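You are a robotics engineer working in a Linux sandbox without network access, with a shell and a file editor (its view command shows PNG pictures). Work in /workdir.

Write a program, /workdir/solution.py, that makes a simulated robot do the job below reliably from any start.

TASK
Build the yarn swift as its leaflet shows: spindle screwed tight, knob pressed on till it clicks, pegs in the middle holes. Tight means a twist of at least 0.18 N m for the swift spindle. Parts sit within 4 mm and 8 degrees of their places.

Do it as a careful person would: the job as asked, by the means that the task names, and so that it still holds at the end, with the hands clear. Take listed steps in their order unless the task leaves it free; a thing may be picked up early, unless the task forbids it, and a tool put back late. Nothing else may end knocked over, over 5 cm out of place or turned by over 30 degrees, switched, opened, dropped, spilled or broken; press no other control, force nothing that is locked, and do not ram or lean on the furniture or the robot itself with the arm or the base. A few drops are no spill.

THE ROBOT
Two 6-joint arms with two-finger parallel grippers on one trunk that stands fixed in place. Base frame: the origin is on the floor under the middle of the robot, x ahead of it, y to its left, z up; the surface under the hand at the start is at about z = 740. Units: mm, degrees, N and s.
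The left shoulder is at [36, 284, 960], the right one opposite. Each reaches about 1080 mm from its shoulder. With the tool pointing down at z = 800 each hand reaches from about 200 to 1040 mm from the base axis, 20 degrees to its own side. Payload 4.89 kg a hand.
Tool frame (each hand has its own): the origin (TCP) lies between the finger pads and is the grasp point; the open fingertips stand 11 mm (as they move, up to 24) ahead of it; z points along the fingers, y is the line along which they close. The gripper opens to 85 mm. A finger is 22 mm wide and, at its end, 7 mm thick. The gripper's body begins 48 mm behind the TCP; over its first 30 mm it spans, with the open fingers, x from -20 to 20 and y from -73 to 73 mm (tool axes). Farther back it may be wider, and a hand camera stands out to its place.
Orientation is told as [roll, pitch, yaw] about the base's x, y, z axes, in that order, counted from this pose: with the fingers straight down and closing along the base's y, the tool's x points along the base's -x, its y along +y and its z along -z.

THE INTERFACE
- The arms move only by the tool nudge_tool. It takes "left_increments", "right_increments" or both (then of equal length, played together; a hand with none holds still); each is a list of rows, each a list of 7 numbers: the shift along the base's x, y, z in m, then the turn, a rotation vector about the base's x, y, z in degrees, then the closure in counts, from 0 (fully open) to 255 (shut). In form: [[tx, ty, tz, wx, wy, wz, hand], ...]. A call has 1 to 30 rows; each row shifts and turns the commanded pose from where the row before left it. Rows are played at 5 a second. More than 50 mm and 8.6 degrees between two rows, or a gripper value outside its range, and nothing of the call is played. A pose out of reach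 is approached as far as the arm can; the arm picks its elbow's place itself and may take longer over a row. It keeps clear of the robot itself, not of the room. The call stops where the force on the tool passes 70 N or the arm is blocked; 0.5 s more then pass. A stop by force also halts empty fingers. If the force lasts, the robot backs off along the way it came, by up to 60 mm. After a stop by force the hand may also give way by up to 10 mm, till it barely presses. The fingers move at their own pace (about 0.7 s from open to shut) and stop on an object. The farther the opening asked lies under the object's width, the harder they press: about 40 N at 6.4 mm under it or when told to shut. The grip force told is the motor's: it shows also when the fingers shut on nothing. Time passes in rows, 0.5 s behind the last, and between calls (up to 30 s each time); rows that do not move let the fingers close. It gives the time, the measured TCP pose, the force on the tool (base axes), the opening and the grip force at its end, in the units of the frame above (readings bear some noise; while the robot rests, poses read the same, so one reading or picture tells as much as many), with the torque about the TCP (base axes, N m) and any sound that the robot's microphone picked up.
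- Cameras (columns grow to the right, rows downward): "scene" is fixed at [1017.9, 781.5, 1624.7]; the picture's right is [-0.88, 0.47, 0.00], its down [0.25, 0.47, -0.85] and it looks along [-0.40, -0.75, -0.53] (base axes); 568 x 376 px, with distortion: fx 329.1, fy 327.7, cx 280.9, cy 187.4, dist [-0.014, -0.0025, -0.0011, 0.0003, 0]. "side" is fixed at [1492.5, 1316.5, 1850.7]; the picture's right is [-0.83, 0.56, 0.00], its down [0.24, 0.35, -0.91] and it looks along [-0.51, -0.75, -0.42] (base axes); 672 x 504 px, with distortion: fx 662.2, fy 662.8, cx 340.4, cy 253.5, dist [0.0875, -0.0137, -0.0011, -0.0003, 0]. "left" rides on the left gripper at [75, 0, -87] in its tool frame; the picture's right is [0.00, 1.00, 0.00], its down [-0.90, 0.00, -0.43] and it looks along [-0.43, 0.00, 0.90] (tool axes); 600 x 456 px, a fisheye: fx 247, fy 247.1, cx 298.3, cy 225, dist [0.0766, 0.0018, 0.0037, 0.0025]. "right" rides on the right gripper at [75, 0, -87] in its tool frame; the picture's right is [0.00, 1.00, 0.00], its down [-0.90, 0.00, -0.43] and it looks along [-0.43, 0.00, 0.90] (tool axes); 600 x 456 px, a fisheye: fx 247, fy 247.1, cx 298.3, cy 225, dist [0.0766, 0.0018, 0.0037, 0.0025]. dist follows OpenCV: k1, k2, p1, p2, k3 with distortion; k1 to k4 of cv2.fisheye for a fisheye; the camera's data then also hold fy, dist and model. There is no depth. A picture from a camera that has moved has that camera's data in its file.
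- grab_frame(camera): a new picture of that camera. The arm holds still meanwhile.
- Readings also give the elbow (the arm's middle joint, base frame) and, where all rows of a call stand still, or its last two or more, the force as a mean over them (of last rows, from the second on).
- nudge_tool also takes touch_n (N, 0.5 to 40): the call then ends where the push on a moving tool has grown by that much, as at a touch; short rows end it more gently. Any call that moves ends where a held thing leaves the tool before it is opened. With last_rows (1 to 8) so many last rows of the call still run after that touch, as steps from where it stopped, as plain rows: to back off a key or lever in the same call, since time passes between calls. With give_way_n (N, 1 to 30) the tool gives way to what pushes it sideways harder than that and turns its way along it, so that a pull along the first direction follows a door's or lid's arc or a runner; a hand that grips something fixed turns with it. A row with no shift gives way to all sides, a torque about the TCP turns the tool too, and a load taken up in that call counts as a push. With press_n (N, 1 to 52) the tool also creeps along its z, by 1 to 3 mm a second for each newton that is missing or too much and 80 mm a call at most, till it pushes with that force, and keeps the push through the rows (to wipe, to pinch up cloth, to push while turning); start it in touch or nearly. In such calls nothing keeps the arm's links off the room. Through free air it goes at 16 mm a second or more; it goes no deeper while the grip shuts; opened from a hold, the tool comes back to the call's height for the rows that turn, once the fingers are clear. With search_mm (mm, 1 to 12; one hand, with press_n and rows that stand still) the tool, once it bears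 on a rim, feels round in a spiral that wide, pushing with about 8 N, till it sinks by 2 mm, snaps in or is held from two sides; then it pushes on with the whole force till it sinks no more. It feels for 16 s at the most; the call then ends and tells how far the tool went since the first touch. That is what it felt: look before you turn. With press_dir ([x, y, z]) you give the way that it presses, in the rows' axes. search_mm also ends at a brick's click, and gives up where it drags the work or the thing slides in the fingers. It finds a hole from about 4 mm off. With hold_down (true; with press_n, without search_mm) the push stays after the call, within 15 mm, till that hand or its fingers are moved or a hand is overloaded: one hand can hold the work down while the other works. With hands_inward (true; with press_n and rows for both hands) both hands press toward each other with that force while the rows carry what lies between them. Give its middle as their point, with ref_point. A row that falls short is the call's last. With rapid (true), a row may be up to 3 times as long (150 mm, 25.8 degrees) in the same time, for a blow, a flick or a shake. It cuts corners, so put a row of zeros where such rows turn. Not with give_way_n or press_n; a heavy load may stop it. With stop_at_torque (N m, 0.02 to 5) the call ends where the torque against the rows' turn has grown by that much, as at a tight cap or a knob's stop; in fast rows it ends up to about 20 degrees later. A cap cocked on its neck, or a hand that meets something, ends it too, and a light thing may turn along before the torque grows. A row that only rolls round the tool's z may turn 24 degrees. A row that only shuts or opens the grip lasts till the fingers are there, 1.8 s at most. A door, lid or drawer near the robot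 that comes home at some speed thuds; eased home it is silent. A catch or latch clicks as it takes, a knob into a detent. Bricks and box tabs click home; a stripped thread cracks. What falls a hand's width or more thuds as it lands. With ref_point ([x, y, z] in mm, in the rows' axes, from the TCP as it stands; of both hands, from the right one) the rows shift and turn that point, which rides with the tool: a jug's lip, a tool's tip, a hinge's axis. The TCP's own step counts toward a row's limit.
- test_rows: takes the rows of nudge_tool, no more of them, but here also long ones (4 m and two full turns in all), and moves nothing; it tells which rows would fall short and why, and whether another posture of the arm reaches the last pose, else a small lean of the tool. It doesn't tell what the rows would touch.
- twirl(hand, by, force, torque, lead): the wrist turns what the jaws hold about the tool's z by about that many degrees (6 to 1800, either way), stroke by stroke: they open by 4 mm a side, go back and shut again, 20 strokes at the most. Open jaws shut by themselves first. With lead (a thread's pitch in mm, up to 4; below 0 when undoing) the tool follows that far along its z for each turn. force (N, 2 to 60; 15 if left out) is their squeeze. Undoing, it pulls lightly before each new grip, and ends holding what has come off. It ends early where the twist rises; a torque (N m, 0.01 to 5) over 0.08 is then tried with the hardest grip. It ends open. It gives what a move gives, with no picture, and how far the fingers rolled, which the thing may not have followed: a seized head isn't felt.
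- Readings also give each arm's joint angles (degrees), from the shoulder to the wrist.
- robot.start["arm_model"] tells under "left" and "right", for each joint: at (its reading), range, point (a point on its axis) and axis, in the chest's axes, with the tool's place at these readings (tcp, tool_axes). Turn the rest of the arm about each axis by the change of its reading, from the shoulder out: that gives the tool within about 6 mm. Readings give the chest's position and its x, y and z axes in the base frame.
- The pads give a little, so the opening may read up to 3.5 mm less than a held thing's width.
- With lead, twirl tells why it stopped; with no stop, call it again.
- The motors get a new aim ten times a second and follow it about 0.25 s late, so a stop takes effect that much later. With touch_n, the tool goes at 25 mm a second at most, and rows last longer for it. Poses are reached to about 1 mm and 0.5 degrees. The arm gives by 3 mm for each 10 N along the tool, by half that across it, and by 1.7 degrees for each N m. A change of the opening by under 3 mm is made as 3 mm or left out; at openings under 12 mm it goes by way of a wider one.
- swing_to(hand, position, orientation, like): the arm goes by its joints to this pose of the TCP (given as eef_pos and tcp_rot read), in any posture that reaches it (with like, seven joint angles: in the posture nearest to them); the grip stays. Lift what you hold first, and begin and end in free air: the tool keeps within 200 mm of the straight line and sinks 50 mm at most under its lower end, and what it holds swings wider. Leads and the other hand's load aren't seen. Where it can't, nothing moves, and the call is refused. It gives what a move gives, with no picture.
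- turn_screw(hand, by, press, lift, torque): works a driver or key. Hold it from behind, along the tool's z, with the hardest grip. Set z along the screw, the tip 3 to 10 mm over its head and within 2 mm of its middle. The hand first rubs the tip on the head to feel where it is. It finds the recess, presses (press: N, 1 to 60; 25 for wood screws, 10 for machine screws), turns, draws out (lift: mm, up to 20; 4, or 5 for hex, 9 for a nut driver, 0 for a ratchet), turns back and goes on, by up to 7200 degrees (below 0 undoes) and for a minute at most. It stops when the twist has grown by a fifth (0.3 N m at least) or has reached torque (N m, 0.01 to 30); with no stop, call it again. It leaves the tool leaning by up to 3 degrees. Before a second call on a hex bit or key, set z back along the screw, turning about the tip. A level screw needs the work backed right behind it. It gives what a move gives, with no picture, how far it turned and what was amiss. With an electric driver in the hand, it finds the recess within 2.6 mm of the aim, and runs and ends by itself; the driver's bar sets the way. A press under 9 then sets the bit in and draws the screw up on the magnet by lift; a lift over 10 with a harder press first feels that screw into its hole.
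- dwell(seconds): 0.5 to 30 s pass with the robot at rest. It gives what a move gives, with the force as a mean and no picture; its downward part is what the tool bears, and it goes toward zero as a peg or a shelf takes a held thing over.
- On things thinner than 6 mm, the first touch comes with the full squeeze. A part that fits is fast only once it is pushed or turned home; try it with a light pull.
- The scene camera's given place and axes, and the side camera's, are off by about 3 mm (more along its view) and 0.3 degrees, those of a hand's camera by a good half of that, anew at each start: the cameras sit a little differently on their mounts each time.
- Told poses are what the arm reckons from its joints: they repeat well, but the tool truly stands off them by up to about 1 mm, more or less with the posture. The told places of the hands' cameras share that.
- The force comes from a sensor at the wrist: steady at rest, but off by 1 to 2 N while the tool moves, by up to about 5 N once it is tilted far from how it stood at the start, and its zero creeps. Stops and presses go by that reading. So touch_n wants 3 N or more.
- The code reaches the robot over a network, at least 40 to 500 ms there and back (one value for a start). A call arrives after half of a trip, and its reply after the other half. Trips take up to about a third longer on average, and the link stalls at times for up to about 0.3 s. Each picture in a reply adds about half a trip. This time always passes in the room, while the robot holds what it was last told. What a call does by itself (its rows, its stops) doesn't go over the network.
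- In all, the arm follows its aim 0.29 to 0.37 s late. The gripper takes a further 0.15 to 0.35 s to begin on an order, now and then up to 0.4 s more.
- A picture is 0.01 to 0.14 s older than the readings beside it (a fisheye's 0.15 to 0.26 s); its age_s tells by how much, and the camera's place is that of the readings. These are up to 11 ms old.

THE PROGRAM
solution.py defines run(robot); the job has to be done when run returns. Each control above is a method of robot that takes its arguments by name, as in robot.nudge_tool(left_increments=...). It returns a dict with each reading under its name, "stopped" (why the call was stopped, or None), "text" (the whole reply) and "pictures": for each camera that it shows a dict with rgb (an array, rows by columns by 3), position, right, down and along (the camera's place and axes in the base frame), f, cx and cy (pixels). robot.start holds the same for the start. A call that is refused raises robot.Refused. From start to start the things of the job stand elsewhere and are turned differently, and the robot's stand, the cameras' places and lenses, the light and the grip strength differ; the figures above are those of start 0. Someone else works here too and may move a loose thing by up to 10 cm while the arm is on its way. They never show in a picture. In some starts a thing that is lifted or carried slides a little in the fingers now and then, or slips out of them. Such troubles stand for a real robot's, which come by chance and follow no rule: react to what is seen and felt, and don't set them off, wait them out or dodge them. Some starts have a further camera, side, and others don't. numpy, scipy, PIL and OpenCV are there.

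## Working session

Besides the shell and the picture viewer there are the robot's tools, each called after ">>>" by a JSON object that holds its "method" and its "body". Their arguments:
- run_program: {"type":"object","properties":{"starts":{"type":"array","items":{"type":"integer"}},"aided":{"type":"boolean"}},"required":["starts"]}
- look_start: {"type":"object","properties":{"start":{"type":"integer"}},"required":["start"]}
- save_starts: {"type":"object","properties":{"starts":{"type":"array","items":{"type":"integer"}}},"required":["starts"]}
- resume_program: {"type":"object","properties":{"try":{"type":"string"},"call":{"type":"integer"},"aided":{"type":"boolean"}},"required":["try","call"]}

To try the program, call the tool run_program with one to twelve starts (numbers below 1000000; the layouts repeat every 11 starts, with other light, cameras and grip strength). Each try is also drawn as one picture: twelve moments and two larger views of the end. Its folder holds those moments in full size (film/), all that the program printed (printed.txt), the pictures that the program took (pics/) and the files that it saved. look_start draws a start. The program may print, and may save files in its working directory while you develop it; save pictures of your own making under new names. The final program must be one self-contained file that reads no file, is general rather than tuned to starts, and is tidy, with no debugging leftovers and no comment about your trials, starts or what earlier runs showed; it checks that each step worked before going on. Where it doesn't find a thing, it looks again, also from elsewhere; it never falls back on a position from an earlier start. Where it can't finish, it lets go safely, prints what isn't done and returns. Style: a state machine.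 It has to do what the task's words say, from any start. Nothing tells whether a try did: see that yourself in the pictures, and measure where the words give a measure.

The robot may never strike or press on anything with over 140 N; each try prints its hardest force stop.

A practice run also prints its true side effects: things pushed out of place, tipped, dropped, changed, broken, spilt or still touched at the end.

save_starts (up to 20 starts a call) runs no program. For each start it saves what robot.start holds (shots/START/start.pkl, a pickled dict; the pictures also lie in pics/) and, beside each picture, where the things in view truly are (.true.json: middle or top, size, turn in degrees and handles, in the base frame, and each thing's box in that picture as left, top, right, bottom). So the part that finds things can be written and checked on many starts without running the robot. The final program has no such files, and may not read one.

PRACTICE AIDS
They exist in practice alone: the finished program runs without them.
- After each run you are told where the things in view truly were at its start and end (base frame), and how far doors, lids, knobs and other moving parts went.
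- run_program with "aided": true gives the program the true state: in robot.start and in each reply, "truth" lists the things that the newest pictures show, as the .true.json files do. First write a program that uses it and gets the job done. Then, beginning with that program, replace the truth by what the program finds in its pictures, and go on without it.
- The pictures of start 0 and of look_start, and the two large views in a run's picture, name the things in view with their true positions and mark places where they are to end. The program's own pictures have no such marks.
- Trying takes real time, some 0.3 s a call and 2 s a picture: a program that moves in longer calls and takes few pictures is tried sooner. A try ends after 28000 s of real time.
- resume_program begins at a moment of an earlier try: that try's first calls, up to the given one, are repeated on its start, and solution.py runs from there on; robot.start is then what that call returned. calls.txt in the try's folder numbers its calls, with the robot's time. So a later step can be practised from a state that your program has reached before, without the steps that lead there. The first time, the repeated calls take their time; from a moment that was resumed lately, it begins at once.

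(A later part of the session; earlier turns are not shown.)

```bash
cd /workdir; cat src/p4.py
```

```text
# ---------------------------------------------------------------- planning

# A part is taken from `source` at `grip`, with the jaws `spare` wider than it, and put at `target`.
# If that is its place in the swift, `step` is true, and it sits on a `point` of a `host` (the lower foot on the site).
Move = collections.namedtuple('Move', 'source grip spare target step host point', defaults=(False, None, None))
HOVER = 35.0
LET_GO = 11.0


def grip_at(kind, point, R):
    """The tool pose with given axes that holds a part at a point, with the fingertips clear of the table."""
    tip = fingertip(kind.width)
    pose = Pose(point - (tip - kind.depth) * R[:, 2], R)
    return pose.raised(max(0, TABLE + 1.9 - pose.out(pads(kind.width, tip).corners)[:, 2].min()))


def grips(thing, for_fitting):
    """Ways to hold a thing, as (cost, the thing's pose, tool pose). Those for fitting let it be pressed into place."""
    kind, pose = thing.kind, thing.pose
    if not kind.round:
        level = pose.R @ kind.rests[0]
        offsets = [(40, 0)] + ([] if for_fitting else [(80, 4), (kind.shape.half[0] - 17, 8)])
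        for (offset, cost), end, away, lean in itertools.product(offsets, (0, 180), (0, 180), (0, 15, 30, 42, -15, -30)):
            R = level @ about_z(end) @ tool(away, (-lean, 0))
            yield cost + abs(lean) / 4 + away / 20, pose, grip_at(kind, pose.p + offset * level @ towards(end), R)
        return
    poses = [pose] + ([pose @ Pose(R=FLIPPED)] if kind in (WASHER, ROLLER) else [])
    for pose in (p for p in poses if len(poses) == 1 or tilt(p.R[:, 2]) < 110):
        slant, point = tilt(pose.R[:, 2]), pose.out([0, 0, kind.hold])
        if slant < 20 or slant > 160:
            for yaw, lean in itertools.product(range(0, 360, 15), (0, 20, -20, 42, -42)):
                yield abs(lean) / 2, pose, grip_at(kind, point, tool(yaw, lean * towards(yaw)))
        else:
            yaw = heading(-pose.R[:, 2])
            leans = [(slant - 35, 0), (slant - 45, 4), (slant - 28, 4)] if for_fitting else [(0, 0), (25, 6), (-25, 6)]
            for (lean, cost), flip in itertools.product(leans, (0, 180)):
                if lean < 65:
                    yield cost, pose, grip_at(kind, point, tool(yaw + flip, lean * towards(yaw)))


def misfit(thing, place):
    """How far a thing is from a place, where 1 stands for 4 mm or 8 degrees."""
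    turning = turn_of(thing.pose.R @ place.R.T)
    if thing.kind.round:
        turning = turning - place.R[:, 2] * (turning @ place.R[:, 2])
    return max(norm(thing.pose.p - place.p) / 4, norm(turning) / 8)


def spokes(site, length, angles):
    """Points along lines that run out from a site at some angles."""
    return np.concatenate([site.p + np.arange(length, -1, -8)[:, None] * towards(site.yaw + a) for a in angles])


def feet_lines(site, angles=(0, 90, 180, 270)):
    return spokes(site, 112, angles)


def arm_lines(site):
    return spokes(site, 130, (45, 135, 225, 315))


def berth(kind):
    """How far a loose part must keep from the middle lines of the swift's feet and of its arms."""
    return 26 if kind.round else 21, 35 if kind in (KNOB, ROLLER, PEG) else 0


class Scene:
    """What is known of the table: the loose parts, the things that stay put, and the swift as far as it is built."""

    def __init__(self):
        self.loose, self.fixtures, self.built = [], [], []
        self.clutter, self.inland, self.site = np.zeros((0, 3)), None, None
        self.failed_grips = []

    @property
    def things(self):
        return self.fixtures + self.built + self.loose

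    @property
    def to_do(self):
        kinds = list(STEPS)
        for thing in self.built:
            kinds.remove(thing.kind)
        return kinds

    @property
    def skew(self):
        """How far the arms are turned from midway between the feet."""
        return wrap(self.fitted(LOWER_ARM).pose.yaw - self.site.yaw - 45, 90)

    def without(self, *left_out):
        return [thing for thing in self.things if thing not in left_out]

    def space(self, *left_out):
        return Space(self.without(*left_out), self.clutter)

    def fitted(self, kind):
        return next((thing for thing in self.built if thing.kind is kind), None)

    def in_block(self, thing):
        return thing.kind is PEG and tilt(thing.pose.R[:, 2]) < 20 and thing.pose.p[2] > TABLE + 20

    def detect(self, views):
        """Find all things afresh. Gives the kinds of the parts that were not found."""
        top = Map(views).table_top()
        if top.sum() < 10000:
            return self.to_do
        self.inland = Map.spacing(Map.XY[~top]) - Map.spacing(Map.XY[top])
        before, self.loose = self.fixtures, []
        self.fixtures = search(Map(views, top), [LEAFLET], []) or [t for t in before if t.kind is LEAFLET]
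        plan, tall_clutter = Map(views, top, self.fixtures), not self.fixtures
        if self.built and not self.locate_swift(views):
            self.search_swift(plan)
        self.notice_seated(views)
        missing = self.to_do

        def keep(found):
            self.loose += found
            for thing in found:
                missing.remove(thing.kind)

        keep(search(plan, [kind for kind in missing if not kind.round], self.things))
        self.fixtures += search(plan, [BLOCK], self.things) or [t for t in before if t.kind is BLOCK]
        for block in [t for t in self.fixtures if t.kind is BLOCK and PEG in missing]:
            keep(pick_out(views, [Thing(PEG, block.pose @ hole) for hole in BLOCK_HOLES], missing, self.things))
        for level in (0, 22, 40, 60):
            keep(search(plan, missing, self.things, TABLE + level))
        self.clutter = Map(views, top, self.things).clutter(280 if tall_clutter else 70)
        return missing

    def refit(self, views, thing, weights=None, reaches=COARSE):
        """Fit a thing to the views, if they bear it out. Gives the evidence."""
        before, others, afloat = thing.pose, self.without(thing), thing.skin[:, 2].min() - TABLE
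        if weights is None and abs(afloat) < 4:
            thing.pose = before.raised(-afloat)
        fit(views, [(thing, resting(thing) if weights is None else weights)], others, reaches)
        evidence = Evidence(views, thing, others)
        if not evidence.good:
            thing.pose = before
        return evidence

    def review(self, view):
        """Bring the things near the camera up to date. One that has left its place is a setback."""
        for thing in self.loose + self.fixtures:
            distance = norm(thing.pose.p - view.camera.p)
            if thing.kind is not LEAFLET and distance < 450:
                evidence = Evidence([view], thing, self.things)
                if evidence.shown > 0.6 and distance < 330 and self.refit([view], thing).good:
                    continue
                if evidence.shown > 0.4 and evidence.bare > 0.4:
                    raise Setback(f'the {thing.kind.name} is no longer where it was')

    def locate_swift(self, views):
        """Fit the standing and then the spinning half of the swift to the views. Tells if they bear out the last."""
        for spinning in sorted({thing.kind in SPINNING for thing in self.built}):
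            members = [t for t in self.built if (t.kind in SPINNING) == spinning]
            first, z = members[0].pose, SEATS[LOWER_ARM if spinning else UPPER_FOOT].z
            group, others, tries = Group(members, first), self.without(*members), []
            level = Pose([*first.p[:2], z], about_z(first.yaw))
            rocking = 1 if spinning else 0.01
            for spin in sorted(range(-42, 43, 6), key=abs):
                half = Thing(SWIFT, level.spun(spin), group)
                fit(views, [(half, spread((4, 4, 0.2), (rocking, rocking, 4)))], others)
                tries.append((Evidence(views, half, others), half.pose))
                if tries[-1][0].good and tries[-1][0].edges > 0.55:
                    break
            evidence, pose = max(tries, key=lambda pair: (pair[0].good, pair[0].edges))
            for thing in members if evidence.good else ():
                thing.pose = pose @ first.inv() @ thing.pose
        self.site = Pose([*self.built[0].pose.p[:2], TABLE], about_z(self.built[0].pose.yaw))
        return evidence.good

    def seated(self, views, part, host, point):
        """Tell whether the views show a part in a seat. If so, the part is put there."""
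        before, part.pose = part.pose, self.seat(part.kind, host, point, part.pose.R)
        seat, play = part.pose, 0.01 if part.kind in (LOWER_FOOT, UPPER_FOOT) else 1
        evidence = self.refit(views, part, spread((2, 2, 0.3 * play), (play, play, 2)))
        if not evidence.good or evidence.colour < 0.35 or misfit(part, seat) > 0.8:
            part.pose = before
        return part.pose is not before

    def notice_seated(self, views):
        """Count in the part that is due if it has found its seat after all."""
        for kind in self.to_do[:1] if self.built else ():
            for (host, point), yaw in itertools.product(self.free_seats(kind), (45, 135)):
                part = Thing(kind, self.site.spun(yaw))
                if self.seated(views, part, host, point):
                    self.built.append(part)
                    return

    def search_swift(self, plan):
        """Look for the swift where it is no longer in its place."""
        places = [thing.pose for thing in self.built]
        for pose in plan.candidates(LOWER_FOOT, UPRIGHT, TABLE, self.fixtures, 4) + [places[0]]:
            for thing, place in zip(self.built, places):
                thing.pose = pose @ places[0].inv() @ place
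            if self.locate_swift(plan.views):
                return

    def choose_site(self):
        """Pick the place and turn for the swift that has room, is in reach, and has the fewest parts in its way."""
        centres = Map.XY[::4, ::4].reshape(-1, 2)
        foot = next(t for t in self.loose if t.kind is LOWER_FOOT)
        centres = np.r_[[foot.pose.p[:2]], centres]
        centres = centres[(norm(centres - SHOULDER[:2]) < 830) & (self.inland[Map.cells(centres)] > 70)]
        standing = Map.spacing(self.clutter, *[t.skin for t in self.fixtures])
        tall = Map.spacing(self.clutter, *[t.skin for t in self.things if t.kind is LEAFLET or self.in_block(t)])
        parts = [(t, Map.spacing(t.skin)) for t in self.loose if t.kind is not LOWER_FOOT and not self.in_block(t)]
        best = []
        for spin in range(-90, 90, 5):
            site = Pose(R=about_z(foot.pose.yaw + spin))
            lower, feet, arms = (Map.cells(centres[:, None] + X[:, :2])
                                 for X in (feet_lines(site, (0, 180)), feet_lines(site), arm_lines(site)))
            margin = np.min([standing[feet].min(1) - 17, tall[arms].min(1) - 18, self.inland[feet].min(1) - 6], 0)
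            effort = 0.02 * norm(centres - foot.pose.p[:2]) + 0.01 * abs(spin)
            cost = effort + 4 * (effort > 0)
            for thing, spacing in parts:
                from_feet, from_arms = berth(thing.kind)
                room = spacing[lower if thing.kind is UPPER_FOOT else feet].min(1) - from_feet
                if thing.kind.round:
                    room = np.minimum(room, spacing[arms].min(1) - from_arms if from_arms else room)
                    cost += np.where(room < 4, 14, np.maximum(0, 14 - room) / 2)
                else:
                    margin = np.minimum(margin, room + 4)
            far = norm(centres[:, None] + spokes(site, 90, (45, 135, 225, 315))[:, :2] - SHOULDER[:2]).max(1)
            cost += np.maximum(0, 24 - margin) ** 2 / 8 + np.maximum(0, far - 850) ** 2 / 80 + 1000 * (margin < 4)
            best += [(cost[i], Pose([*centres[i], TABLE], site.R)) for i in np.argsort(cost)[:1]]
        cost, self.site = min(best, key=lambda pair: pair[0], default=(1000, None))
        if cost >= 1000:
            raise Setback('there is no room to build the swift')

    def in_the_way(self, thing):
        if self.in_block(thing) or thing.kind is LOWER_FOOT:
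            return False
        spacing, (from_feet, from_arms) = Map.spacing(thing.skin), berth(thing.kind)
        feet = feet_lines(self.site, (0, 180)) if thing.kind is UPPER_FOOT else feet_lines(self.site)
        return (self.fitted(UPPER_FOOT) is None and spacing[Map.cells(feet)].min() < from_feet - 2
                or self.fitted(UPPER_ARM) is None and spacing[Map.cells(arm_lines(self.site))].min() < from_arms)

    def seat(self, kind, host, point, R):
        """The pose of a part on its host, with its axes as near to R as the seat allows."""
        if host is None:
            p, yaw, period = self.site.p + kind.shape.half[2] * UP, self.site.yaw, 180
        else:
            p = vec(*host.pose.out(point)[:2], SEATS[kind].z)
            yaw, period = (self.site.yaw + 45, 90) if kind is LOWER_ARM else (host.pose.yaw + 90, 180)
        if kind.round:
            return Pose(p, stood_up(R))
        return Pose(p, about_z(heading(R[:, 0]) + wrap(yaw - heading(R[:, 0]), period)) @ kind.rests[0])

    def seats(self, kind):
        """The hosts and their points on which a kind of part can sit."""
        if kind not in SEATS:
            return [(None, None)]
        return [(host, point) for host in self.built if host.kind in SEATS[kind].hosts for point in SEATS[kind].points]

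    def free_seats(self, kind):
        taken = [thing.pose.p for thing in self.built if thing.kind is kind]
        return [(host, point) for host, point in self.seats(kind)
                if all(norm((p - host.pose.out(point))[:2]) > 20 for p in taken)]

    def usable_grips(self, part, space, for_fitting, roll):
        """The grips that have room, cheapest first, as (cost, the part's pose, tool pose, spare opening)."""
        usable = []
        for cost, pose, grip in grips(part, for_fitting):
            posture = Posture(grip)
            for spare, extra in ((16, 0), (8, 6)) if posture.spare > 4 else ():
                room = space.access(grip, part.kind.width, spare, HOVER)
                if room > 0:
                    cost += extra + 1.5 * (Space.PLENTY - room) + max(0, 25 - posture.spare) / 3
                    cost += abs(posture.roll - roll) / 90 + abs(posture.roll) / 60
                    cost += 8 * sum(norm(grip.p - g.p) + norm(turn_of(grip.R @ g.R.T)) < 30 for g in self.failed_grips)
                    usable.append((cost, pose, grip, spare))
                    break
        return sorted(usable, key=lambda option: option[0])

    def plan_fitting(self, part, space, roll=0.0):
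        """The best move that takes a part straight to a seat, or None."""
        kind, best = part.kind, (math.inf, None)
        rise = (SEATS[kind].lead if kind in SEATS else 0) + 14
        seats = [(host, point, self.space(part, host) if kind in (SPINDLE, WASHER) else space)
                 for host, point in self.free_seats(kind)]
        for cost, pose, grip, spare in self.usable_grips(part, space, True, roll)[:12]:
            if cost >= best[0] or (kind.round and tilt(pose.R[:, 2]) > 135):
                continue
            grip_roll = Posture(grip).roll
            for (host, point, around), spin in itertools.product(seats, range(0, 360, 15 if kind.round else 90)):
                target = self.seat(kind, host, point, about_z(spin) @ pose.R)
                there = target @ pose.inv() @ grip
                posture = Posture(there)
                total = cost + abs(posture.roll - grip_roll) / 60 + max(0, 40 - posture.spare) / 4
                if total < best[0]:
                    room = around.access(there, kind.width, LET_GO, rise)
                    total += (Space.PLENTY - room) / 2
                    if room > 0 and total < best[0]:
                        best = total, Move(pose, grip, spare, target, True, host, point)
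        return best[1]

    def spots(self, part):
        """Free places on the table for a part, best first."""
        kind, R = part.kind, part.pose.R
        if not kind.round:
            turns = [about_z(part.pose.yaw + a) @ kind.rests[0] for a in range(-90, 90, 10)]
        elif tilt(R[:, 2]) < 20 or (tilt(R[:, 2]) > 160 and kind is not KNOB):
            turns = [stood_up(R) if tilt(R[:, 2]) < 20 else FLIPPED]
        else:
            level = about_z(heading(R[:, 2])) @ turn([0, 90 - tilt(R[:, 2]), 0]) @ about_z(-heading(R[:, 2])) @ R
            turns = [about_z(a) @ level for a in range(-180, 180, 30)]
        spacing = Map.spacing(self.clutter, *[t.skin for t in self.without(part)])
        from_feet, from_arms = berth(kind)
        spacing = np.minimum(spacing, Map.spacing(feet_lines(self.site)) - from_feet + 8)
        spacing = np.minimum(spacing, Map.spacing(arm_lines(self.site)) - from_arms + 8) if from_arms else spacing
        centres = Map.XY[::6, ::6].reshape(-1, 2)
        centres = centres[(norm(centres - SHOULDER[:2]) < 960) & (self.inland[Map.cells(centres)] > 45)]
        spots = []
        for axes in turns:
            skin = kind.shape.skin @ axes.T
            cells = Map.cells(centres[:, None] + skin[::5, :2])
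            room = spacing[cells].min(1)
            cost = norm(centres - part.pose.p[:2]) / 15 + norm(turn_of(axes @ R.T)) / 20 + np.maximum(0, 34 - room) / 1.5
            cost += np.maximum(0, norm(centres - SHOULDER[:2]) - 860) / 6 + np.maximum(0, 40 - self.inland[cells].min(1)) / 8
            spots += [(cost[i], (*centres[i], TABLE - skin[:, 2].min()), axes) for i in np.flatnonzero(room > 13)]
        return [Pose(p, axes) for _, p, axes in sorted(spots, key=lambda spot: spot[0])[:400]]

    def plan_shift(self, part, space, roll, limit=None):
        """The best move that puts a part on a free spot, or None.

        With a limit, there must be a grip for fitting it from that spot which costs less.
        """
        kind, options = part.kind, self.usable_grips(part, space, False, roll)
        for spot in self.spots(part) if options else ():
            if limit and not any(cost < limit for cost, *_ in self.usable_grips(Thing(kind, spot), space, True, roll)):
                continue
            for _, pose, grip, spare in options[:40]:
                for spin in sorted(range(-180, 180, 30), key=abs) if tilt(spot.R[:, 2]) < 20 and kind.round else (0,):
                    target = spot.spun(spin) @ part.pose.inv() @ pose
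                    if space.access((target @ pose.inv() @ grip).raised(0.5), kind.width, LET_GO, HOVER) > 3:
                        return Move(pose, grip, spare, target)
        return None

    def plan_drag(self, bar, space):
        """Where the shut fingers can press on a far bar's nearer end and draw it in: (tool pose, shift), or None."""
        ends = [bar.pose.out([side * (bar.shape.half[0] - 14), 0, 0]) for side in (-1, 1)]
        point = min(ends, key=lambda p: norm(p - SHOULDER)) + bar.shape.half[2] * UP
        corners, way = pads(0, fingertip(0)).corners, outward(point)
        free = Map.spacing(self.clutter, *[t.skin for t in self.without(bar)])
        pull = max([0] + [d for d in range(15, 76, 10) if free[Map.cells(point - np.arange(d + 1)[:, None] * way)].min() > 24])
        for lean, twist in itertools.product((20, 30, 40, 47), (0, 160, -160)) if pull else ():
            R = tool(heading(way) + twist, lean * way)
            tips = corners @ R.T
            pose = Pose(point - tips[tips[:, 2] < tips[:, 2].min() + 3].mean(0), R)
            if all(space.access(pose.moved(-d * way), 0, 0, 20) > 0 for d in (0, pull / 2, pull)):
                return pose, -pull * way
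        return None

    def viewpoint(self, point, distance, yaw):
        """A tool pose from which the camera sees a point from above, turned as near to a yaw as there is room for."""
        space, screens = self.space(), [t for t in self.fixtures if t.kind is LEAFLET]
        for back, lean, twist in itertools.product((0, 50, 100), (0, 15, 30, 45), (0, 45, -45, 90, -90, 135, -135, 180)):
            R = tool(yaw + twist, lean * outward(point))
            eye = point - (distance + back) * R @ vec(-0.25, 0, 0.97)
            pose = Pose(eye - R @ CAMERA, R)
            hidden = any(t.shape.hides(t.pose.into([point]), t.pose.into(eye), 25)[0] for t in screens)
            if pose.p[2] > TABLE + 135 and not hidden and Posture(pose).spare > 12 and space.room(pose, OPEN) > 10:
                return pose
        raise Setback('there is no place to look from')
```

```bash
cd /workdir; cat src/p5.py
```

```text
# ---------------------------------------------------------------- the job

PARKED = vec(450, -620, 1200)
SURVEY = [(440, 130, 0), (440, -130, 0), (680, -100, 0), (860, -70, 25), (900, 130, 20), (700, 130, 0)]  # x, y, lean
SURVEY_HEIGHT, TRAVEL_HEIGHT = TABLE + 320, TABLE + 160
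TIGHT = 0.18  # N m
PATIENCE = 14  # setbacks and side moves that one step may take


class Job:
    """The state machine. Each state is a method that gives the next state, or raises a Setback."""

    def __init__(self, robot):
        self.robot, self.hand, self.scene = robot, Hand(robot, 'left'), Scene()
        self.views, self.twists, self.focus = [], [], None
        self.part = self.move = self.held = self.pull = None
        self.calibrated = self.checked = False
        self.surveys = self.progress = self.efforts = self.tries = self.screwed = self.presses = 0

    def run(self):
        state = self.park
        while state is not None:
            try:
                state = state()
            except Setback as setback:
                print(f'Setback: {setback}.')
                self.efforts += 1
                state = self.recover if self.efforts < PATIENCE + 3 else None
        self.report()

    def report(self):
        undone = [f'the {kind.name} is not fitted' for kind in dict.fromkeys(self.scene.to_do)]
        undone += ['the spindle is not tight'] * (not self.tight) + ['the knob has not clicked'] * (not self.clicked)
        undone += ['the finished swift has not passed its check'] * (not undone and not self.checked)
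        print(f'Not done: {"; ".join(undone)}.' if undone else 'The yarn swift is built.')

    # ---- helpers

    @property
    def tight(self):
        """The twist is read three times in a row. Where the jaws keep slipping, a smaller margin has to do."""
        best = max((np.mean(self.twists[i - 3:i]) for i in range(3, len(self.twists) + 1)), default=0)
        return best > TIGHT * (1.8 if len(self.twists) < 30 else 1.3)

    @property
    def clicked(self):
        return self.presses > 0 and any('snap' in sound or 'click' in sound for sound in self.hand.sounds)

    @property
    def lead(self):
        """How far the held part slides down into its place."""
        sinks = self.part.kind in SEATS and (self.move.step or self.move.target.p[2] > TABLE + 24)
        return SEATS[self.part.kind].lead if sinks else 0

    def travel(self, goal):
        hand = self.hand
        if self.held is None:
            hand.go(*self.scene.space().route(hand.aim, goal, hand.gap, None, TRAVEL_HEIGHT))
        else:
            hand.go(*self.scene.space(self.part).route(hand.aim, goal, hand.gap, Thing(self.part.kind, self.held)), step=30)

    def look_from(self, pose):
        self.travel(pose)
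        if self.hand.closure:
            self.hand.open_to(OPEN)
        return self.hand.look()

    def look_at(self, point, distance, yaw):
        return self.look_from(self.scene.viewpoint(point, distance, yaw))

    def find_swift(self, *views):
        if self.scene.built and not self.scene.locate_swift(views):
            raise Setback('the swift is not seen where it stood')

    def find_part(self, view):
        if not self.scene.refit([view], self.part).good:
            raise Setback(f'the {self.part.kind.name} is not seen where it lay')

    def find_held(self, view):
        """Measure how the part sits in the jaws. It can only have slid between the pads or swung about them."""
        part, tool_pose = self.part, self.hand.pose
        part.pose = expected = tool_pose @ self.held
        evidence = self.scene.refit([view], part, spread((1, 0.5, 0.15), (0.3, 0.3, 0.5), tool_pose.R), FINE)
        if not evidence.good or evidence.edges < 0.55 or norm(part.pose.p - expected.p) > 0.8:
            tries = [(evidence, part.pose)]
            for sunk, swung in itertools.product((0, 4, 8), (0, 5, -5, 12, -12)):
                part.pose = (tool_pose @ Pose(R=turn([0, swung, 0])) @ self.held).raised(-sunk)
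                tries.append((self.scene.refit([view], part, spread((4, 0.5, 4), (0.5, 6, 1), tool_pose.R)), part.pose))
            evidence, part.pose = max(tries, key=lambda pair: (pair[0].good, pair[0].votes))
        if not evidence.good:
            part.pose = expected
            raise Setback(f'the {part.kind.name} is not seen in the jaws')
        self.held = tool_pose.inv() @ part.pose

    def take_hold(self, kind, grip):
        """From above a grip pose, go down to it and shut the jaws."""
        hand = self.hand
        hand.settle(grip.raised(HOVER - 8))
        blocked = hand.feel_down(grip.p[2], touch=6) and hand.pose.p[2] > grip.p[2] + 1.5
        if not blocked:
            hand.settle(grip)
            hand.open_to(0)
        if not hand.holds(kind):
            self.scene.failed_grips.append(grip)
            raise Setback(f'the hand {"met something on its way to" if blocked else "did not get hold of"} the {kind.name}')

    def let_go(self, rise):
        hand, self.held = self.hand, None
        hand.open_to(hand.gap + LET_GO)
        hand.go(hand.aim.raised(rise), step=15)

    # ---- states: finding things

    def park(self):
        other = Hand(self.robot, 'right')
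        for hand in (other, self.hand):
            hand.go(hand.aim.raised(max(0, TABLE + 380 - hand.aim.p[2])))
        other.go(Pose(PARKED, other.aim.R))
        return self.survey

    def survey(self):
        yaw = (0, -60, 60)[self.surveys % 3]
        self.surveys += 1
        self.views = [self.look_from(Pose((x, y, SURVEY_HEIGHT), tool(yaw, (lean, 0)))) for x, y, lean in SURVEY]
        return self.look_closer if self.scene.detect(self.views) else self.calibrate

    def look_closer(self):
        """Parts are missing: look from two more sides at the last place of work and at what covers the table."""
        scene = self.scene
        if scene.inland is None:
            raise Setback('the table is not seen')
        places = scene.clutter[(scene.clutter[:, 2] < TABLE + 20) & (norm(scene.clutter - SHOULDER) < 1100)]
        places = places if self.focus is None else np.r_[[self.focus], places]
        for _ in range(3):
            if len(places):
                place = places[norm(places - (places[0] if self.focus is not None else SHOULDER)).argmin()]
                self.views += [self.look_at(place, 280, yaw) for yaw in (-100, 80)]
                places = places[norm(places - place) > 150]
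        scene.detect(self.views)
        return self.calibrate

    def calibrate(self):
        """Learn how the camera sits on the hand, from views of the same things with the hand turned."""
        scene, hand = self.scene, self.hand
        bars = [thing for thing in scene.loose if not thing.kind.round]
        if self.calibrated or not bars:
            return self.choose
        bar = min(bars, key=lambda thing: norm(thing.pose.p - SHOULDER))
        views = [self.look_at(bar.pose.p, 220, yaw) for yaw in (0, 110, -110)]
        near = [t for t in scene.things if t.kind is not LEAFLET and norm(t.pose.p - bar.pose.p) < 200]
        fit(views, [(thing, resting(thing)) for thing in near], scene.without(*near), mount=spread((2, 2, 2), (0.3,) * 3))
        if not all(Evidence([view], bar, scene.things).good for view in views):
            raise Setback(f'the views of the {bar.kind.name} do not agree')
        hand.mount, self.calibrated = views[0].told.inv() @ views[0].camera, True
        for view in self.views:
            view.camera = view.told @ hand.mount
        for thing in scene.without(*near):
            scene.refit(self.views, thing)
        return self.choose

    # ---- states: moving one part

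    def choose(self):
        """Decide what comes next: finishing the last step, clearing the site, or the next part of the leaflet."""
        scene = self.scene
        if len(scene.built) > self.progress:
            self.progress, self.efforts, scene.failed_grips = len(scene.built), 0, []
        if self.efforts >= PATIENCE:
            return self.leave
        if scene.fitted(SPINDLE) and not self.tight:
            return self.screw
        if scene.fitted(KNOB) and not self.clicked and self.presses < 3:
            return self.press_knob
        if not scene.to_do:
            return self.inspect
        kind = scene.to_do[0]
        parts = [thing for thing in scene.loose if thing.kind is kind]
        if not parts:
            raise Setback(f'the {kind.name} is not to be seen')
        if not scene.built:
            scene.choose_site()
        blocking = [thing for thing in scene.loose if thing.kind is not kind and scene.in_the_way(thing)]
        self.part = min(blocking or parts, key=lambda thing: norm(thing.pose.p - scene.site.p))
        if self.part.kind is LOWER_FOOT and misfit(self.part, scene.seat(kind, None, None, self.part.pose.R)) < 0.3:
            return self.count_in
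        return self.examine

    def examine(self):
        self.focus = self.part.pose.p
        view = self.look_at(self.focus, 220 if self.part.kind.round else 270, yaw_and_lean(self.hand.aim.R)[0])
        self.scene.review(view)
        self.find_part(view)
        return self.plan

    def plan(self):
        """Take the part to its seat if it is due and can be gripped for that; else get it to a better place first."""
        scene, part = self.scene, self.part
        space, roll, due = scene.space(part), Posture(self.hand.aim).roll, part.kind is scene.to_do[0]
        self.move = (due and scene.plan_fitting(part, space, roll)
                     or scene.plan_shift(part, space, roll, 10) or scene.plan_shift(part, space, roll, 40))
        self.pull = None if self.move or part.kind.round else scene.plan_drag(part, space)
        if not self.move and not self.pull:
            self.move = scene.plan_shift(part, space, roll)
        if self.move:
            part.pose, self.tries = self.move.source, 0
            self.efforts += not self.move.step
            return self.pick
        if self.pull:
            return self.drag
        raise Setback(f'there is no way to take the {part.kind.name}')

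    def drag(self):
        """Draw a bar that lies out of reach nearer, with the shut fingers pressed on its end."""
        hand, (pose, shift) = self.hand, self.pull
        self.efforts += 1
        hand.open_to(0)
        self.travel(pose.raised(20))
        self.find_part(hand.look())
        if not hand.feel_down(pose.p[2] - 5, touch=3, step=3):
            raise Setback(f'the fingers did not meet the {self.part.kind.name}')
        hand.press(7)
        hand.press(7, path(hand.aim, hand.aim.moved(shift), 6))
        hand.go(hand.aim.raised(25), step=10)
        return self.survey

    def pick(self):
        hand, scene, part, move = self.hand, self.scene, self.part, self.move
        hand.open_to(part.kind.width + move.spare)
        self.travel(move.grip.raised(HOVER))
        view = hand.look()
        scene.review(view)
        self.find_part(view)
        if misfit(part, move.source) > 1.5:
            self.efforts += 1
            return self.plan
        self.take_hold(part.kind, part.pose @ move.source.inv() @ move.grip)
        scene.refit([hand.look()], part)
        self.move, self.held = move._replace(source=part.pose), hand.pose.inv() @ part.pose
        return self.carry

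    def carry(self):
        self.travel((self.move.target @ self.held.inv()).raised(self.lead + 12))
        return self.align

    def align(self):
        """Over the target, measure the held part and its seat in one picture."""
        hand, scene, part, move = self.hand, self.scene, self.part, self.move
        if not hand.holds(part.kind):
            raise Setback(f'the {part.kind.name} has slipped out')
        view, self.focus = hand.look(), move.target.p
        self.find_held(view)
        if move.host is not None:
            self.find_swift(view)
            scene.refit([view], move.host, spread((0.5, 0.5, 0.1), (0.3, 0.3, 0.3)), FINE)
            self.move = move._replace(target=scene.seat(part.kind, move.host, move.point, part.pose.R))
        goal = self.move.target @ self.held.inv()
        if norm(turn_of(goal.R @ hand.aim.R.T)) > 3 or norm(goal.raised(self.lead + 12).p - hand.aim.p) > 6:
            self.tries += 1
            if self.tries > 4:
                raise Setback(f'the {part.kind.name} does not keep still')
            hand.go(goal.raised(self.lead + 12), step=10)
            return self.align
        return self.lower

    def lower(self):
        """Let the part down by touch; if it stops on a rim, feel round for the way in."""
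        hand, part = self.hand, self.part
        goal = self.move.target @ self.held.inv()
        hand.settle(goal.raised(self.lead + 5))
        hand.feel_down(goal.p[2] - (5 if part.kind in (PEG, ROLLER) and self.move.step else 2.5))
        for _ in range(2 if self.lead else 0):
            if hand.holds(part.kind) and hand.pose.p[2] > goal.p[2] + 3:
                hand.press(10, search_mm=3.5)
        if not hand.holds(part.kind):
            raise Setback(f'the {part.kind.name} has slipped out')
        if hand.pose.p[2] < goal.p[2] + 3:
            return self.release
        self.tries += 2
        if self.tries > 4:
            raise Setback(f'the {part.kind.name} does not go into its place')
        hand.go(hand.aim.raised(goal.p[2] + self.lead + 12 - hand.aim.p[2]), step=10)
        return self.align

    def release(self):
        """Let go, and see that the part stays where it was put."""
        hand, scene, part, move = self.hand, self.scene, self.part, self.move
        part.pose = move.target
        self.let_go(45)
        view = hand.look()
        if not move.step:
            self.find_part(view)
            return self.choose
        self.find_swift(view)
        if not scene.seated([view], part, move.host, move.point):
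            raise Setback(f'the {part.kind.name} is not seen in its place')
        return self.count_in

    def count_in(self):
        self.scene.loose.remove(self.part)
        self.scene.built.append(self.part)
        return self.choose

    # ---- states: making fast

    def screw(self):
        """Turn the spindle in, stroke by stroke. Pressing down keeps the feet from turning along."""
        hand, scene, spindle = self.hand, self.scene, self.scene.fitted(SPINDLE)
        self.focus, space = spindle.pose.p, scene.space(spindle, scene.fitted(LOWER_FOOT), scene.fitted(UPPER_FOOT))

        def grip(roll):
            hub = max(SCREWED_HOME + 1.5, SEATS[SPINDLE].z - self.screwed / 300)
            pose = Pose([*spindle.pose.p[:2], hub + 19], tool(0))
            return pose.spun(roll - Posture(pose).swing)

        free = itertools.groupby(range(160, -161, -8), lambda roll: space.room(grip(roll), SPINDLE.width, LET_GO) > 0)
        rolls = max((list(group) for is_free, group in free if is_free), key=len, default=[])
        if len(rolls) < 6:
            raise Setback('there is no room to turn the spindle')
        hand.open_to(SPINDLE.width + LET_GO + 5)
        self.travel(grip(rolls[0]).raised(HOVER + 10))
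        self.find_swift(hand.look())
        self.take_hold(SPINDLE, grip(rolls[0]))
        while not self.stroke(rolls[-1]):
            if self.screwed > 3000:
                self.screwed = 1100
                raise Setback('the spindle does not get tight')
            hand.open_to(SPINDLE.width + LET_GO)
            hand.play([grip(roll) for roll in rolls[::-2] + rolls[:1]])
            hand.settle(grip(rolls[0]))
            hand.open_to(0)
            if not hand.holds(SPINDLE):
                raise Setback('the hand did not get hold of the spindle')
        spindle.pose = Pose([*spindle.pose.p[:2], SCREWED_HOME], stood_up(spindle.pose.R))
        self.let_go(50)
        self.find_swift(hand.look())
        return self.choose

    def stroke(self, last_roll):
        """Turn the held spindle clockwise until the wrist's roll is used up: fast at first, in small steps at last.

        Tells whether it got tight.
        """
        hand, resisted = self.hand, False
        hand.press(6)
        zero = hand.read('moment')[2]
        while not self.tight:
            roll = Posture(hand.aim).roll
            if roll - last_roll < 4:
                return False
            step, rows = (1.5, 2) if resisted else (23 if self.screwed < 1100 else 5, 30)
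            angles = np.linspace(0, roll - last_roll, 1 + math.ceil((roll - last_roll) / step))[1:rows + 1]
            stopped = hand.press(6, [hand.aim.spun(-angle) for angle in angles], stop_at_torque=1 if resisted else 0.12)
            self.screwed += roll - Posture(hand.aim).roll
            self.twists += [hand.read('moment')[2] - zero] * resisted
            resisted = bool(stopped) or hand.read('moment')[2] - zero > 0.08
        return True

    def press_knob(self):
        """Press on the knob with the shut fingers, harder and harder, until it clicks."""
        hand, scene, knob = self.hand, self.scene, self.scene.fitted(KNOB)
        self.focus, space = knob.pose.p, scene.space(knob)
        height = (KNOB.shape.profile[-1, 1] + fingertip(0)) * UP
        turns = [tool(yaw_and_lean(hand.aim.R)[0] + twist) for twist in sorted(range(-180, 180, 30), key=abs)]
        R = next((R for R in turns if space.access(Pose(knob.pose.p + height, R), 0, 0, 20) > 0), None)
        if R is None:
            raise Setback('there is no room to press the knob')
        if hand.aim.p[2] < knob.pose.p[2] + height[2] + 10:
            hand.go(hand.aim.raised(30))
        hand.open_to(0)
        self.travel(Pose(knob.pose.p + height, R).raised(20))
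        self.find_swift(hand.look())
        hand.settle(Pose(knob.pose.p + height, R).raised(6))
        hand.sounds, self.presses = [], self.presses + 1
        hand.feel_down(hand.aim.p[2] - 10, step=2)
        for force in (20, 27, 34, 40, 46, 52, 52):
            if not self.clicked:
                hand.press(force)
        hand.go(hand.aim.raised(40), step=10)
        return self.choose

    # ---- states: ending

    def inspect(self):
        """Look the swift over from three sides. A roller that is out of place counts as loose again."""
        scene = self.scene
        self.focus = scene.site.p + 70 * UP
        views = [self.look_at(self.focus, 280, yaw) for yaw in (-110, 0, 110)]
        self.find_swift(*views)
        for roller in [thing for thing in scene.built if thing.kind is ROLLER]:
            peg, point = min(scene.seats(ROLLER), key=lambda seat: norm(seat[0].pose.p - roller.pose.p))
            if not scene.seated(views, roller, peg, point):
                scene.built.remove(roller)
                raise Setback('a roller is not seen in its place')
        if abs(scene.skew) > 3 and self.efforts < PATIENCE:
            return self.square
        self.checked = True
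        return self.leave

    def square(self):
        """Turn the arms by a roller until they stand midway between the feet, as the leaflet shows them."""
        hand, scene = self.hand, self.scene
        self.efforts += 1
        arc = np.linspace(0, -scene.skew, 3 + int(abs(scene.skew)))
        space = scene.space(*[thing for thing in scene.built if thing.kind in SPINNING])
        options = [(cost, grip) for roller in scene.built if roller.kind is ROLLER
                   for cost, _, grip, _ in scene.usable_grips(roller, scene.space(roller), True, 0)[:3]
                   if space.access(grip.spun(arc[-1], scene.site.p), ROLLER.width, LET_GO, HOVER) > 0]
        if not options:
            raise Setback('there is no room to turn the arms')
        grip = min(options, key=lambda option: option[0])[1]
        hand.open_to(ROLLER.width + 16)
        self.travel(grip.raised(HOVER))
        self.take_hold(ROLLER, grip)
        hand.play([grip.spun(angle, scene.site.p) for angle in arc])
        for thing in scene.built:
            thing.pose = thing.pose.spun(arc[-1] * (thing.kind in SPINNING), scene.site.p)
        self.let_go(45)
        return self.inspect

    def recover(self):
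        """Get the hand free: put back what it holds, or else set it down where it is."""
        hand, part = self.hand, self.part
        if self.held is not None and hand.holds(part.kind):
            if self.move.target is not self.move.source:
                self.move, self.tries = Move(self.move.source, None, None, self.move.source), 0
                return self.carry
            hand.feel_down(hand.aim.p[2] - (hand.pose @ self.held).out(part.shape.skin)[:, 2].min() + TABLE - 3)
        if self.held is not None:
            self.focus = vec(*(hand.pose @ self.held).p[:2], TABLE)
        if hand.closure == 255 and hand.gap > 5:
            self.let_go(0)
        self.held = None
        return self.survey if self.efforts < PATIENCE else self.leave

    def leave(self):
        self.travel(Pose((*SURVEY[0][:2], SURVEY_HEIGHT), tool(0)))


def run(robot):
    Job(robot).run()
```

```bash
cd /workdir; cat dev/dbg.py; cat dev/rv.py; ls runs/020_start2 | head; grep -n "" runs/020_start2/log.txt | sed -n '/#40[5-9]/,/#42[2]/p' | cut -c1-260 | head -60
```

```text
# ---- development wrapper
import pickle, time, traceback
np.set_printoptions(precision=1, suppress=True, linewidth=200)
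_L = open('log.txt', 'w')
_snaps = []
def log(*a):
    print(*a, file=_L, flush=True)
class _Proxy:
    def __init__(s, r):
        s.r, s.start, s.Refused, s.n, s.truth, s.last, s.job, s.state = r, r.start, r.Refused, 0, [], r.start, None, ''
    def nudge_tool(s, **k):
        s.n += 1
        o = s.last = s.r.nudge_tool(**k)
        opts = {a: b for a, b in k.items() if 'increments' not in a and a != 'press_dir'}
        extra = [l for l in o['text'].split('\n') if not l.startswith(('left_', 'right_', 'chest', 't:', 'left joints', 'right joints'))]
        tr = {x['name']: x['yaw'] for x in o.get('truth') or []}
        if s.state == 'screw' and 'swift spindle' in tr and 'upper swift foot' in tr: extra.append(f"rel {wrap(tr['swift spindle'] - tr['upper swift foot'])} foot {tr['upper swift foot']}")
        if opts or o['stopped'] or any('heard' in l for l in extra):
            log(f"      #{s.n} {o['t']} {opts} p {vec(*o['left_eef_pos'])} F {o['left_force']} M {o['left_moment']} gap {o['left_finger_gap']} | {' / '.join(e[:110] for e in extra)}")
        return o
    def grab_frame(s, **k):
        s.n += 1
        o = s.r.grab_frame(**k)
        s.truth = o.get('truth') or s.truth
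        pic = o['pictures']['left']
        _snaps.append(dict(n=s.n, state=s.state, t=s.last['t'], pic={a: b for a, b in pic.items() if a != 'rgb'}, reply={a: b for a, b in s.last.items() if a.startswith('left')}, truth=s.truth, job=_state(s.job)))
        cv2.imwrite(f'v{s.n:04d}.png', np.asarray(pic['rgb'])[:, :, ::-1]) if _KEEP else None
        return o
_KEEP = False
def _state(j):
    d = lambda ts: [(t.kind.name, t.pose.p, t.pose.R) for t in ts]
    P = lambda p: p and (p.p, p.R)
    sc = j.scene
    return dict(loose=d(sc.loose), built=d(sc.built), fixtures=d(sc.fixtures), site=P(sc.site), mount=P(j.hand.mount), held=P(j.held), clutter=sc.clutter.astype(np.float32),
                part=sc.things.index(j.part) if j.part in sc.things else None, twists=list(j.twists), screwed=j.screwed, presses=j.presses)
_KEY = {'lower foot': 'lower', 'upper foot': 'upper', 'lower arm': 'arm', 'upper arm': 'arm', 'peg block': 'block', 'peg': 'swift peg'}
def _err(t, truth):
    c = [x for x in truth if _KEY.get(t.kind.name, t.kind.name) in x['name']]
    if not c or t.kind is LEAFLET: return ''
    mid = t.pose.out((t.shape.skin.max(0) + t.shape.skin.min(0)) / 2)
    x = min(c, key=lambda x: norm(vec(*x['centre']) - mid) + (0 if t.kind.round else abs(wrap(t.pose.yaw - x['yaw'], 180))))
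    return f"err {mid - x['centre']}" + (f" yaw {wrap(t.pose.yaw - x['yaw'], 180):.1f}" if not t.kind.round else '') + f" ttilt {x.get('tilt')}"
_refit = Scene.refit
def _refit2(self, views, thing, *a):
    before = thing.pose
    e = _refit(self, views, thing, *a)
    if thing is _J.part or not e.good and len(views) > 1 or a:
        log(f"      refit {thing.kind.name} {thing.pose.p} d {thing.pose.p - before.p} w {turn_of(thing.pose.R @ before.R.T)} shown {e.shown:.1f} col {e.colour:.2f} bare {e.bare:.2f} edges {e.edges:.2f} votes {e.votes} {'' if e.good else 'BAD'} {_err(thing, _J.robot.truth)}")
    return e
Scene.refit = _refit2
_locate = Scene.locate_swift
def _locate2(self, views):
    before = [t.pose for t in self.built]
    ok = _locate(self, views)
    for i in {0, min(4, len(before) - 1) if len(before) > 4 else 0}:
        t = self.built[i]; e = Evidence(views, t, self.things)
        log(f"      swift {t.kind.name} {t.pose.p} yaw {t.pose.yaw:.1f} d {t.pose.p - before[i].p} w {turn_of(t.pose.R @ before[i].R.T)} edges {e.edges:.2f} {'' if ok else 'BAD'} {_err(t, _J.robot.truth)}")
    return ok
Scene.locate_swift = _locate2
_detect = Scene.detect
def _detect2(self, views):
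    missing = _detect(self, views)
    log('      detect: missing', [k.name for k in missing], 'clutter', len(self.clutter), [(t.kind.name, t.pose.p.round().tolist(), round(tilt(t.pose.R[:, 2]))) for t in self.fixtures + self.loose])
    return missing
Scene.detect = _detect2
def _wrap(name):
    f = getattr(Job, name)
    def g(self):
        r = self.robot; r.state = name
        log(f"#{r.n} t={r.last['t']} {name} {self.part.kind.name if self.part else ''}")
        try:
            nxt = f(self)
        except Setback as e:
            log(f'   SETBACK #{r.n} in {name}: {e}'); raise
        finally:
            pickle.dump(_snaps, open('snaps.pkl', 'wb'))
        if name == 'plan' and self.move:
            m = self.move
            log(f"      {'FIT' if m.step else 'SHIFT'} {m.source.p} -> {m.target.p} spare {m.spare} lean {tilt(-m.grip.R[:, 2]):.0f} roll {Posture(m.grip).roll:.0f}")
        if name == 'calibrate':
            log('      mount', np.round(self.hand.mount.p, 2).tolist(), np.round(turn_of(self.hand.mount.R), 2).tolist())
        if name == 'lower' and self.held:
            log('      high', (self.hand.pose @ self.held).p - self.move.target.p)
        if name == 'pick' and self.held:
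            log('      gap', self.hand.gap, 'held', self.held.p)
        return nxt
    g.__name__ = name
    setattr(Job, name, g)
for _n in 'park survey look_closer calibrate choose examine plan drag pick carry align lower release count_in screw press_knob inspect square recover leave'.split():
    _wrap(_n)
def run(robot):
    global _J
    p = _Proxy(robot); _J = p.job = Job(p)
    try:
        _J.run()
    except Exception:
        log(traceback.format_exc()); raise
    log('END', p.last['t'], p.n)
import sys,pickle,time,os,glob
sys.path.insert(0,'/workdir/dev'); import mont
exec(open('/workdir/dev/full.py').read())
np.set_printoptions(precision=1,suppress=True,linewidth=200)
KINDS={k.name:k for k in set(STEPS)|{BLOCK,LEAFLET}}
_C={}
def snaps(run):
    if run not in _C: _C[run]={s['n']:s for s in pickle.load(open(f'/workdir/runs/{run}/snaps.pkl','rb'))}
    return _C[run]
def view_of(run,n,mount=None):
    s=snaps(run)[n]; pic=dict(s['pic'])
    f=sorted(glob.glob(f'/workdir/runs/{run}/pics/*_left.png'),key=lambda f:int(os.path.basename(f).split('_')[0]))[1+list(snaps(run)).index(n)]
    pic['rgb']=cv2.imread(f)[:,:,::-1].copy(); o=s['reply']; g=o['left_finger_gap']
    t=Pose(o['left_eef_pos'],Rotation.from_euler('xyz',o['left_tcp_rot'],degrees=True).as_matrix()@DOWN)
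    v=View(pic,mount or Pose(*s['job']['mount']),[t.out(X) for X in blinds(g)]); v.rgb=pic['rgb']; v.tool=t; return v
def scene_at(run,n,held=True):
    s=snaps(run)[n]; j=s['job']; sc=Scene()
    sc.loose,sc.built,sc.fixtures=[[Thing(KINDS[k],Pose(p,R)) for k,p,R in j[key]] for key in('loose','built','fixtures')]
    sc.clutter=j['clutter']; sc.site=j['site'] and Pose(*j['site']); sc.part=None if j['part'] is None else sc.things[j['part']]; sc.held=j['held'] and Pose(*j['held'])
    if sc.held and held:
        o=s['reply']; sc.part.pose=Pose(o['left_eef_pos'],Rotation.from_euler('xyz',o['left_tcp_rot'],degrees=True).as_matrix()@DOWN)@sc.held
    return sc
def draw(view, things, scale=2, others=(), gain=1.3):
    im = cv2.resize(np.clip(np.asarray(view.rgb)[:, :, ::-1] * gain, 0, 255).astype(np.uint8), None, fx=scale, fy=scale, interpolation=cv2.INTER_CUBIC)
    for t in things:
        X,g,off,st=view.edges(t,[o for o in list(things)+list(others) if o is not t],2)
        if len(X):
          for u,ok in zip(view.project(X),(np.abs(off)<1.1)&(st>.15)): cv2.circle(im, tuple(int(round(a)) for a in ((u + .5) * scale - .5) * 16), 14, (0, 255, 255) if ok else (255,0,255), -1, cv2.LINE_AA, 4)
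    return im
def crop(view,things,scale=3,half=(110,70),others=(),gain=1.3):
    u=view.project(things[0].pose.p); im=draw(view,things,scale,others,gain)
    return cv2.getRectSubPix(im,(2*half[0]*scale,2*half[1]*scale),tuple(float(a) for a in u*scale))
PAL=dict(table=(60,160,60),blue=(255,0,0),red=(0,0,255),grey=(230,230,230),brass=(0,255,255),black=(40,40,40)); PAL['light wood']=(120,190,240); PAL['dark wood']=(30,60,130)
def labels(v):
    im=sum(v.shares[k][...,None]*np.array(c) for k,c in PAL.items())+(1-sum(v.shares.values()))[...,None]*np.array((255,0,255))
    im[~v.usable]*=.4
    return im.astype(np.uint8)
def ev(e): return {k:round(float(v),2) for k,v in vars(e).items()}
calls.txt
film
film.png
log.txt
pics
printed.txt
snaps.pkl
solution.py
```

```bash
cd /workdir; for s in 0 1 2 3 5 7; do echo == $s; grep -n -i "left the tool" runs/020_start$s/log.txt | cut -c1-300; done; sed -n 410,422p runs/020_start2/calls.txt | cut -c1-400
```

```text
== 0
== 1
444:      #522 816.7 {} p [697.3 -80.3 897.4] F [-0.9, 1.0, 0.1] M [-0.12, -0.11, -0.04] gap 0.0 | stopped in row 4 (left hand): the held thing left the tool; the commanded pose is now the measured one
445:   SETBACK #522 in carry: the hand did not get there: stopped in row 4 (left hand): the held thing left the tool; the commanded pose is now the measured one
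== 2
156:      #231 376.0 {} p [898.1 -66.9 834. ] F [1.7, 0.4, -1.2] M [-0.13, 0.25, -0.12] gap 0.0 | stopped in row 4 (left hand): the held thing left the tool; the commanded pose is now the measured one
157:   SETBACK #231 in carry: the hand did not get there: stopped in row 4 (left hand): the held thing left the tool; the commanded pose is now the measured one
203:      #293 469.6 {} p [948.4 120.5 796.5] F [2.7, -0.2, -1.5] M [-0.07, 0.37, -0.22] gap 0.0 | stopped in row 5 (left hand): the held thing left the tool; the commanded pose is now the measured one
204:   SETBACK #293 in carry: the hand did not get there: stopped in row 5 (left hand): the held thing left the tool; the commanded pose is now the measured one
307:      #417 637.2 {} p [629.6 106.4 900.4] F [-0.7, -0.4, -0.1] M [0.04, -0.1, -0.01] gap 0.0 | stopped in row 10 (left hand): the held thing left the tool; the commanded pose is now the measured one
308:   SETBACK #417 in carry: the hand did not get there: stopped in row 10 (left hand): the held thing left the tool; the commanded pose is now the measured one
== 3
== 5
== 7
410 627.9 s nudge_tool
411 628.8 s nudge_tool
412 630.9 s nudge_tool
413 631.8 s nudge_tool
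414 633.4 s nudge_tool
415 634.3 s nudge_tool
416 634.4 s grab_frame
417 637.2 s nudge_tool
418 639.7 s nudge_tool
419 641.8 s nudge_tool
420 642.7 s nudge_tool
421 642.7 s grab_frame
422 645.7 s nudge_tool
```

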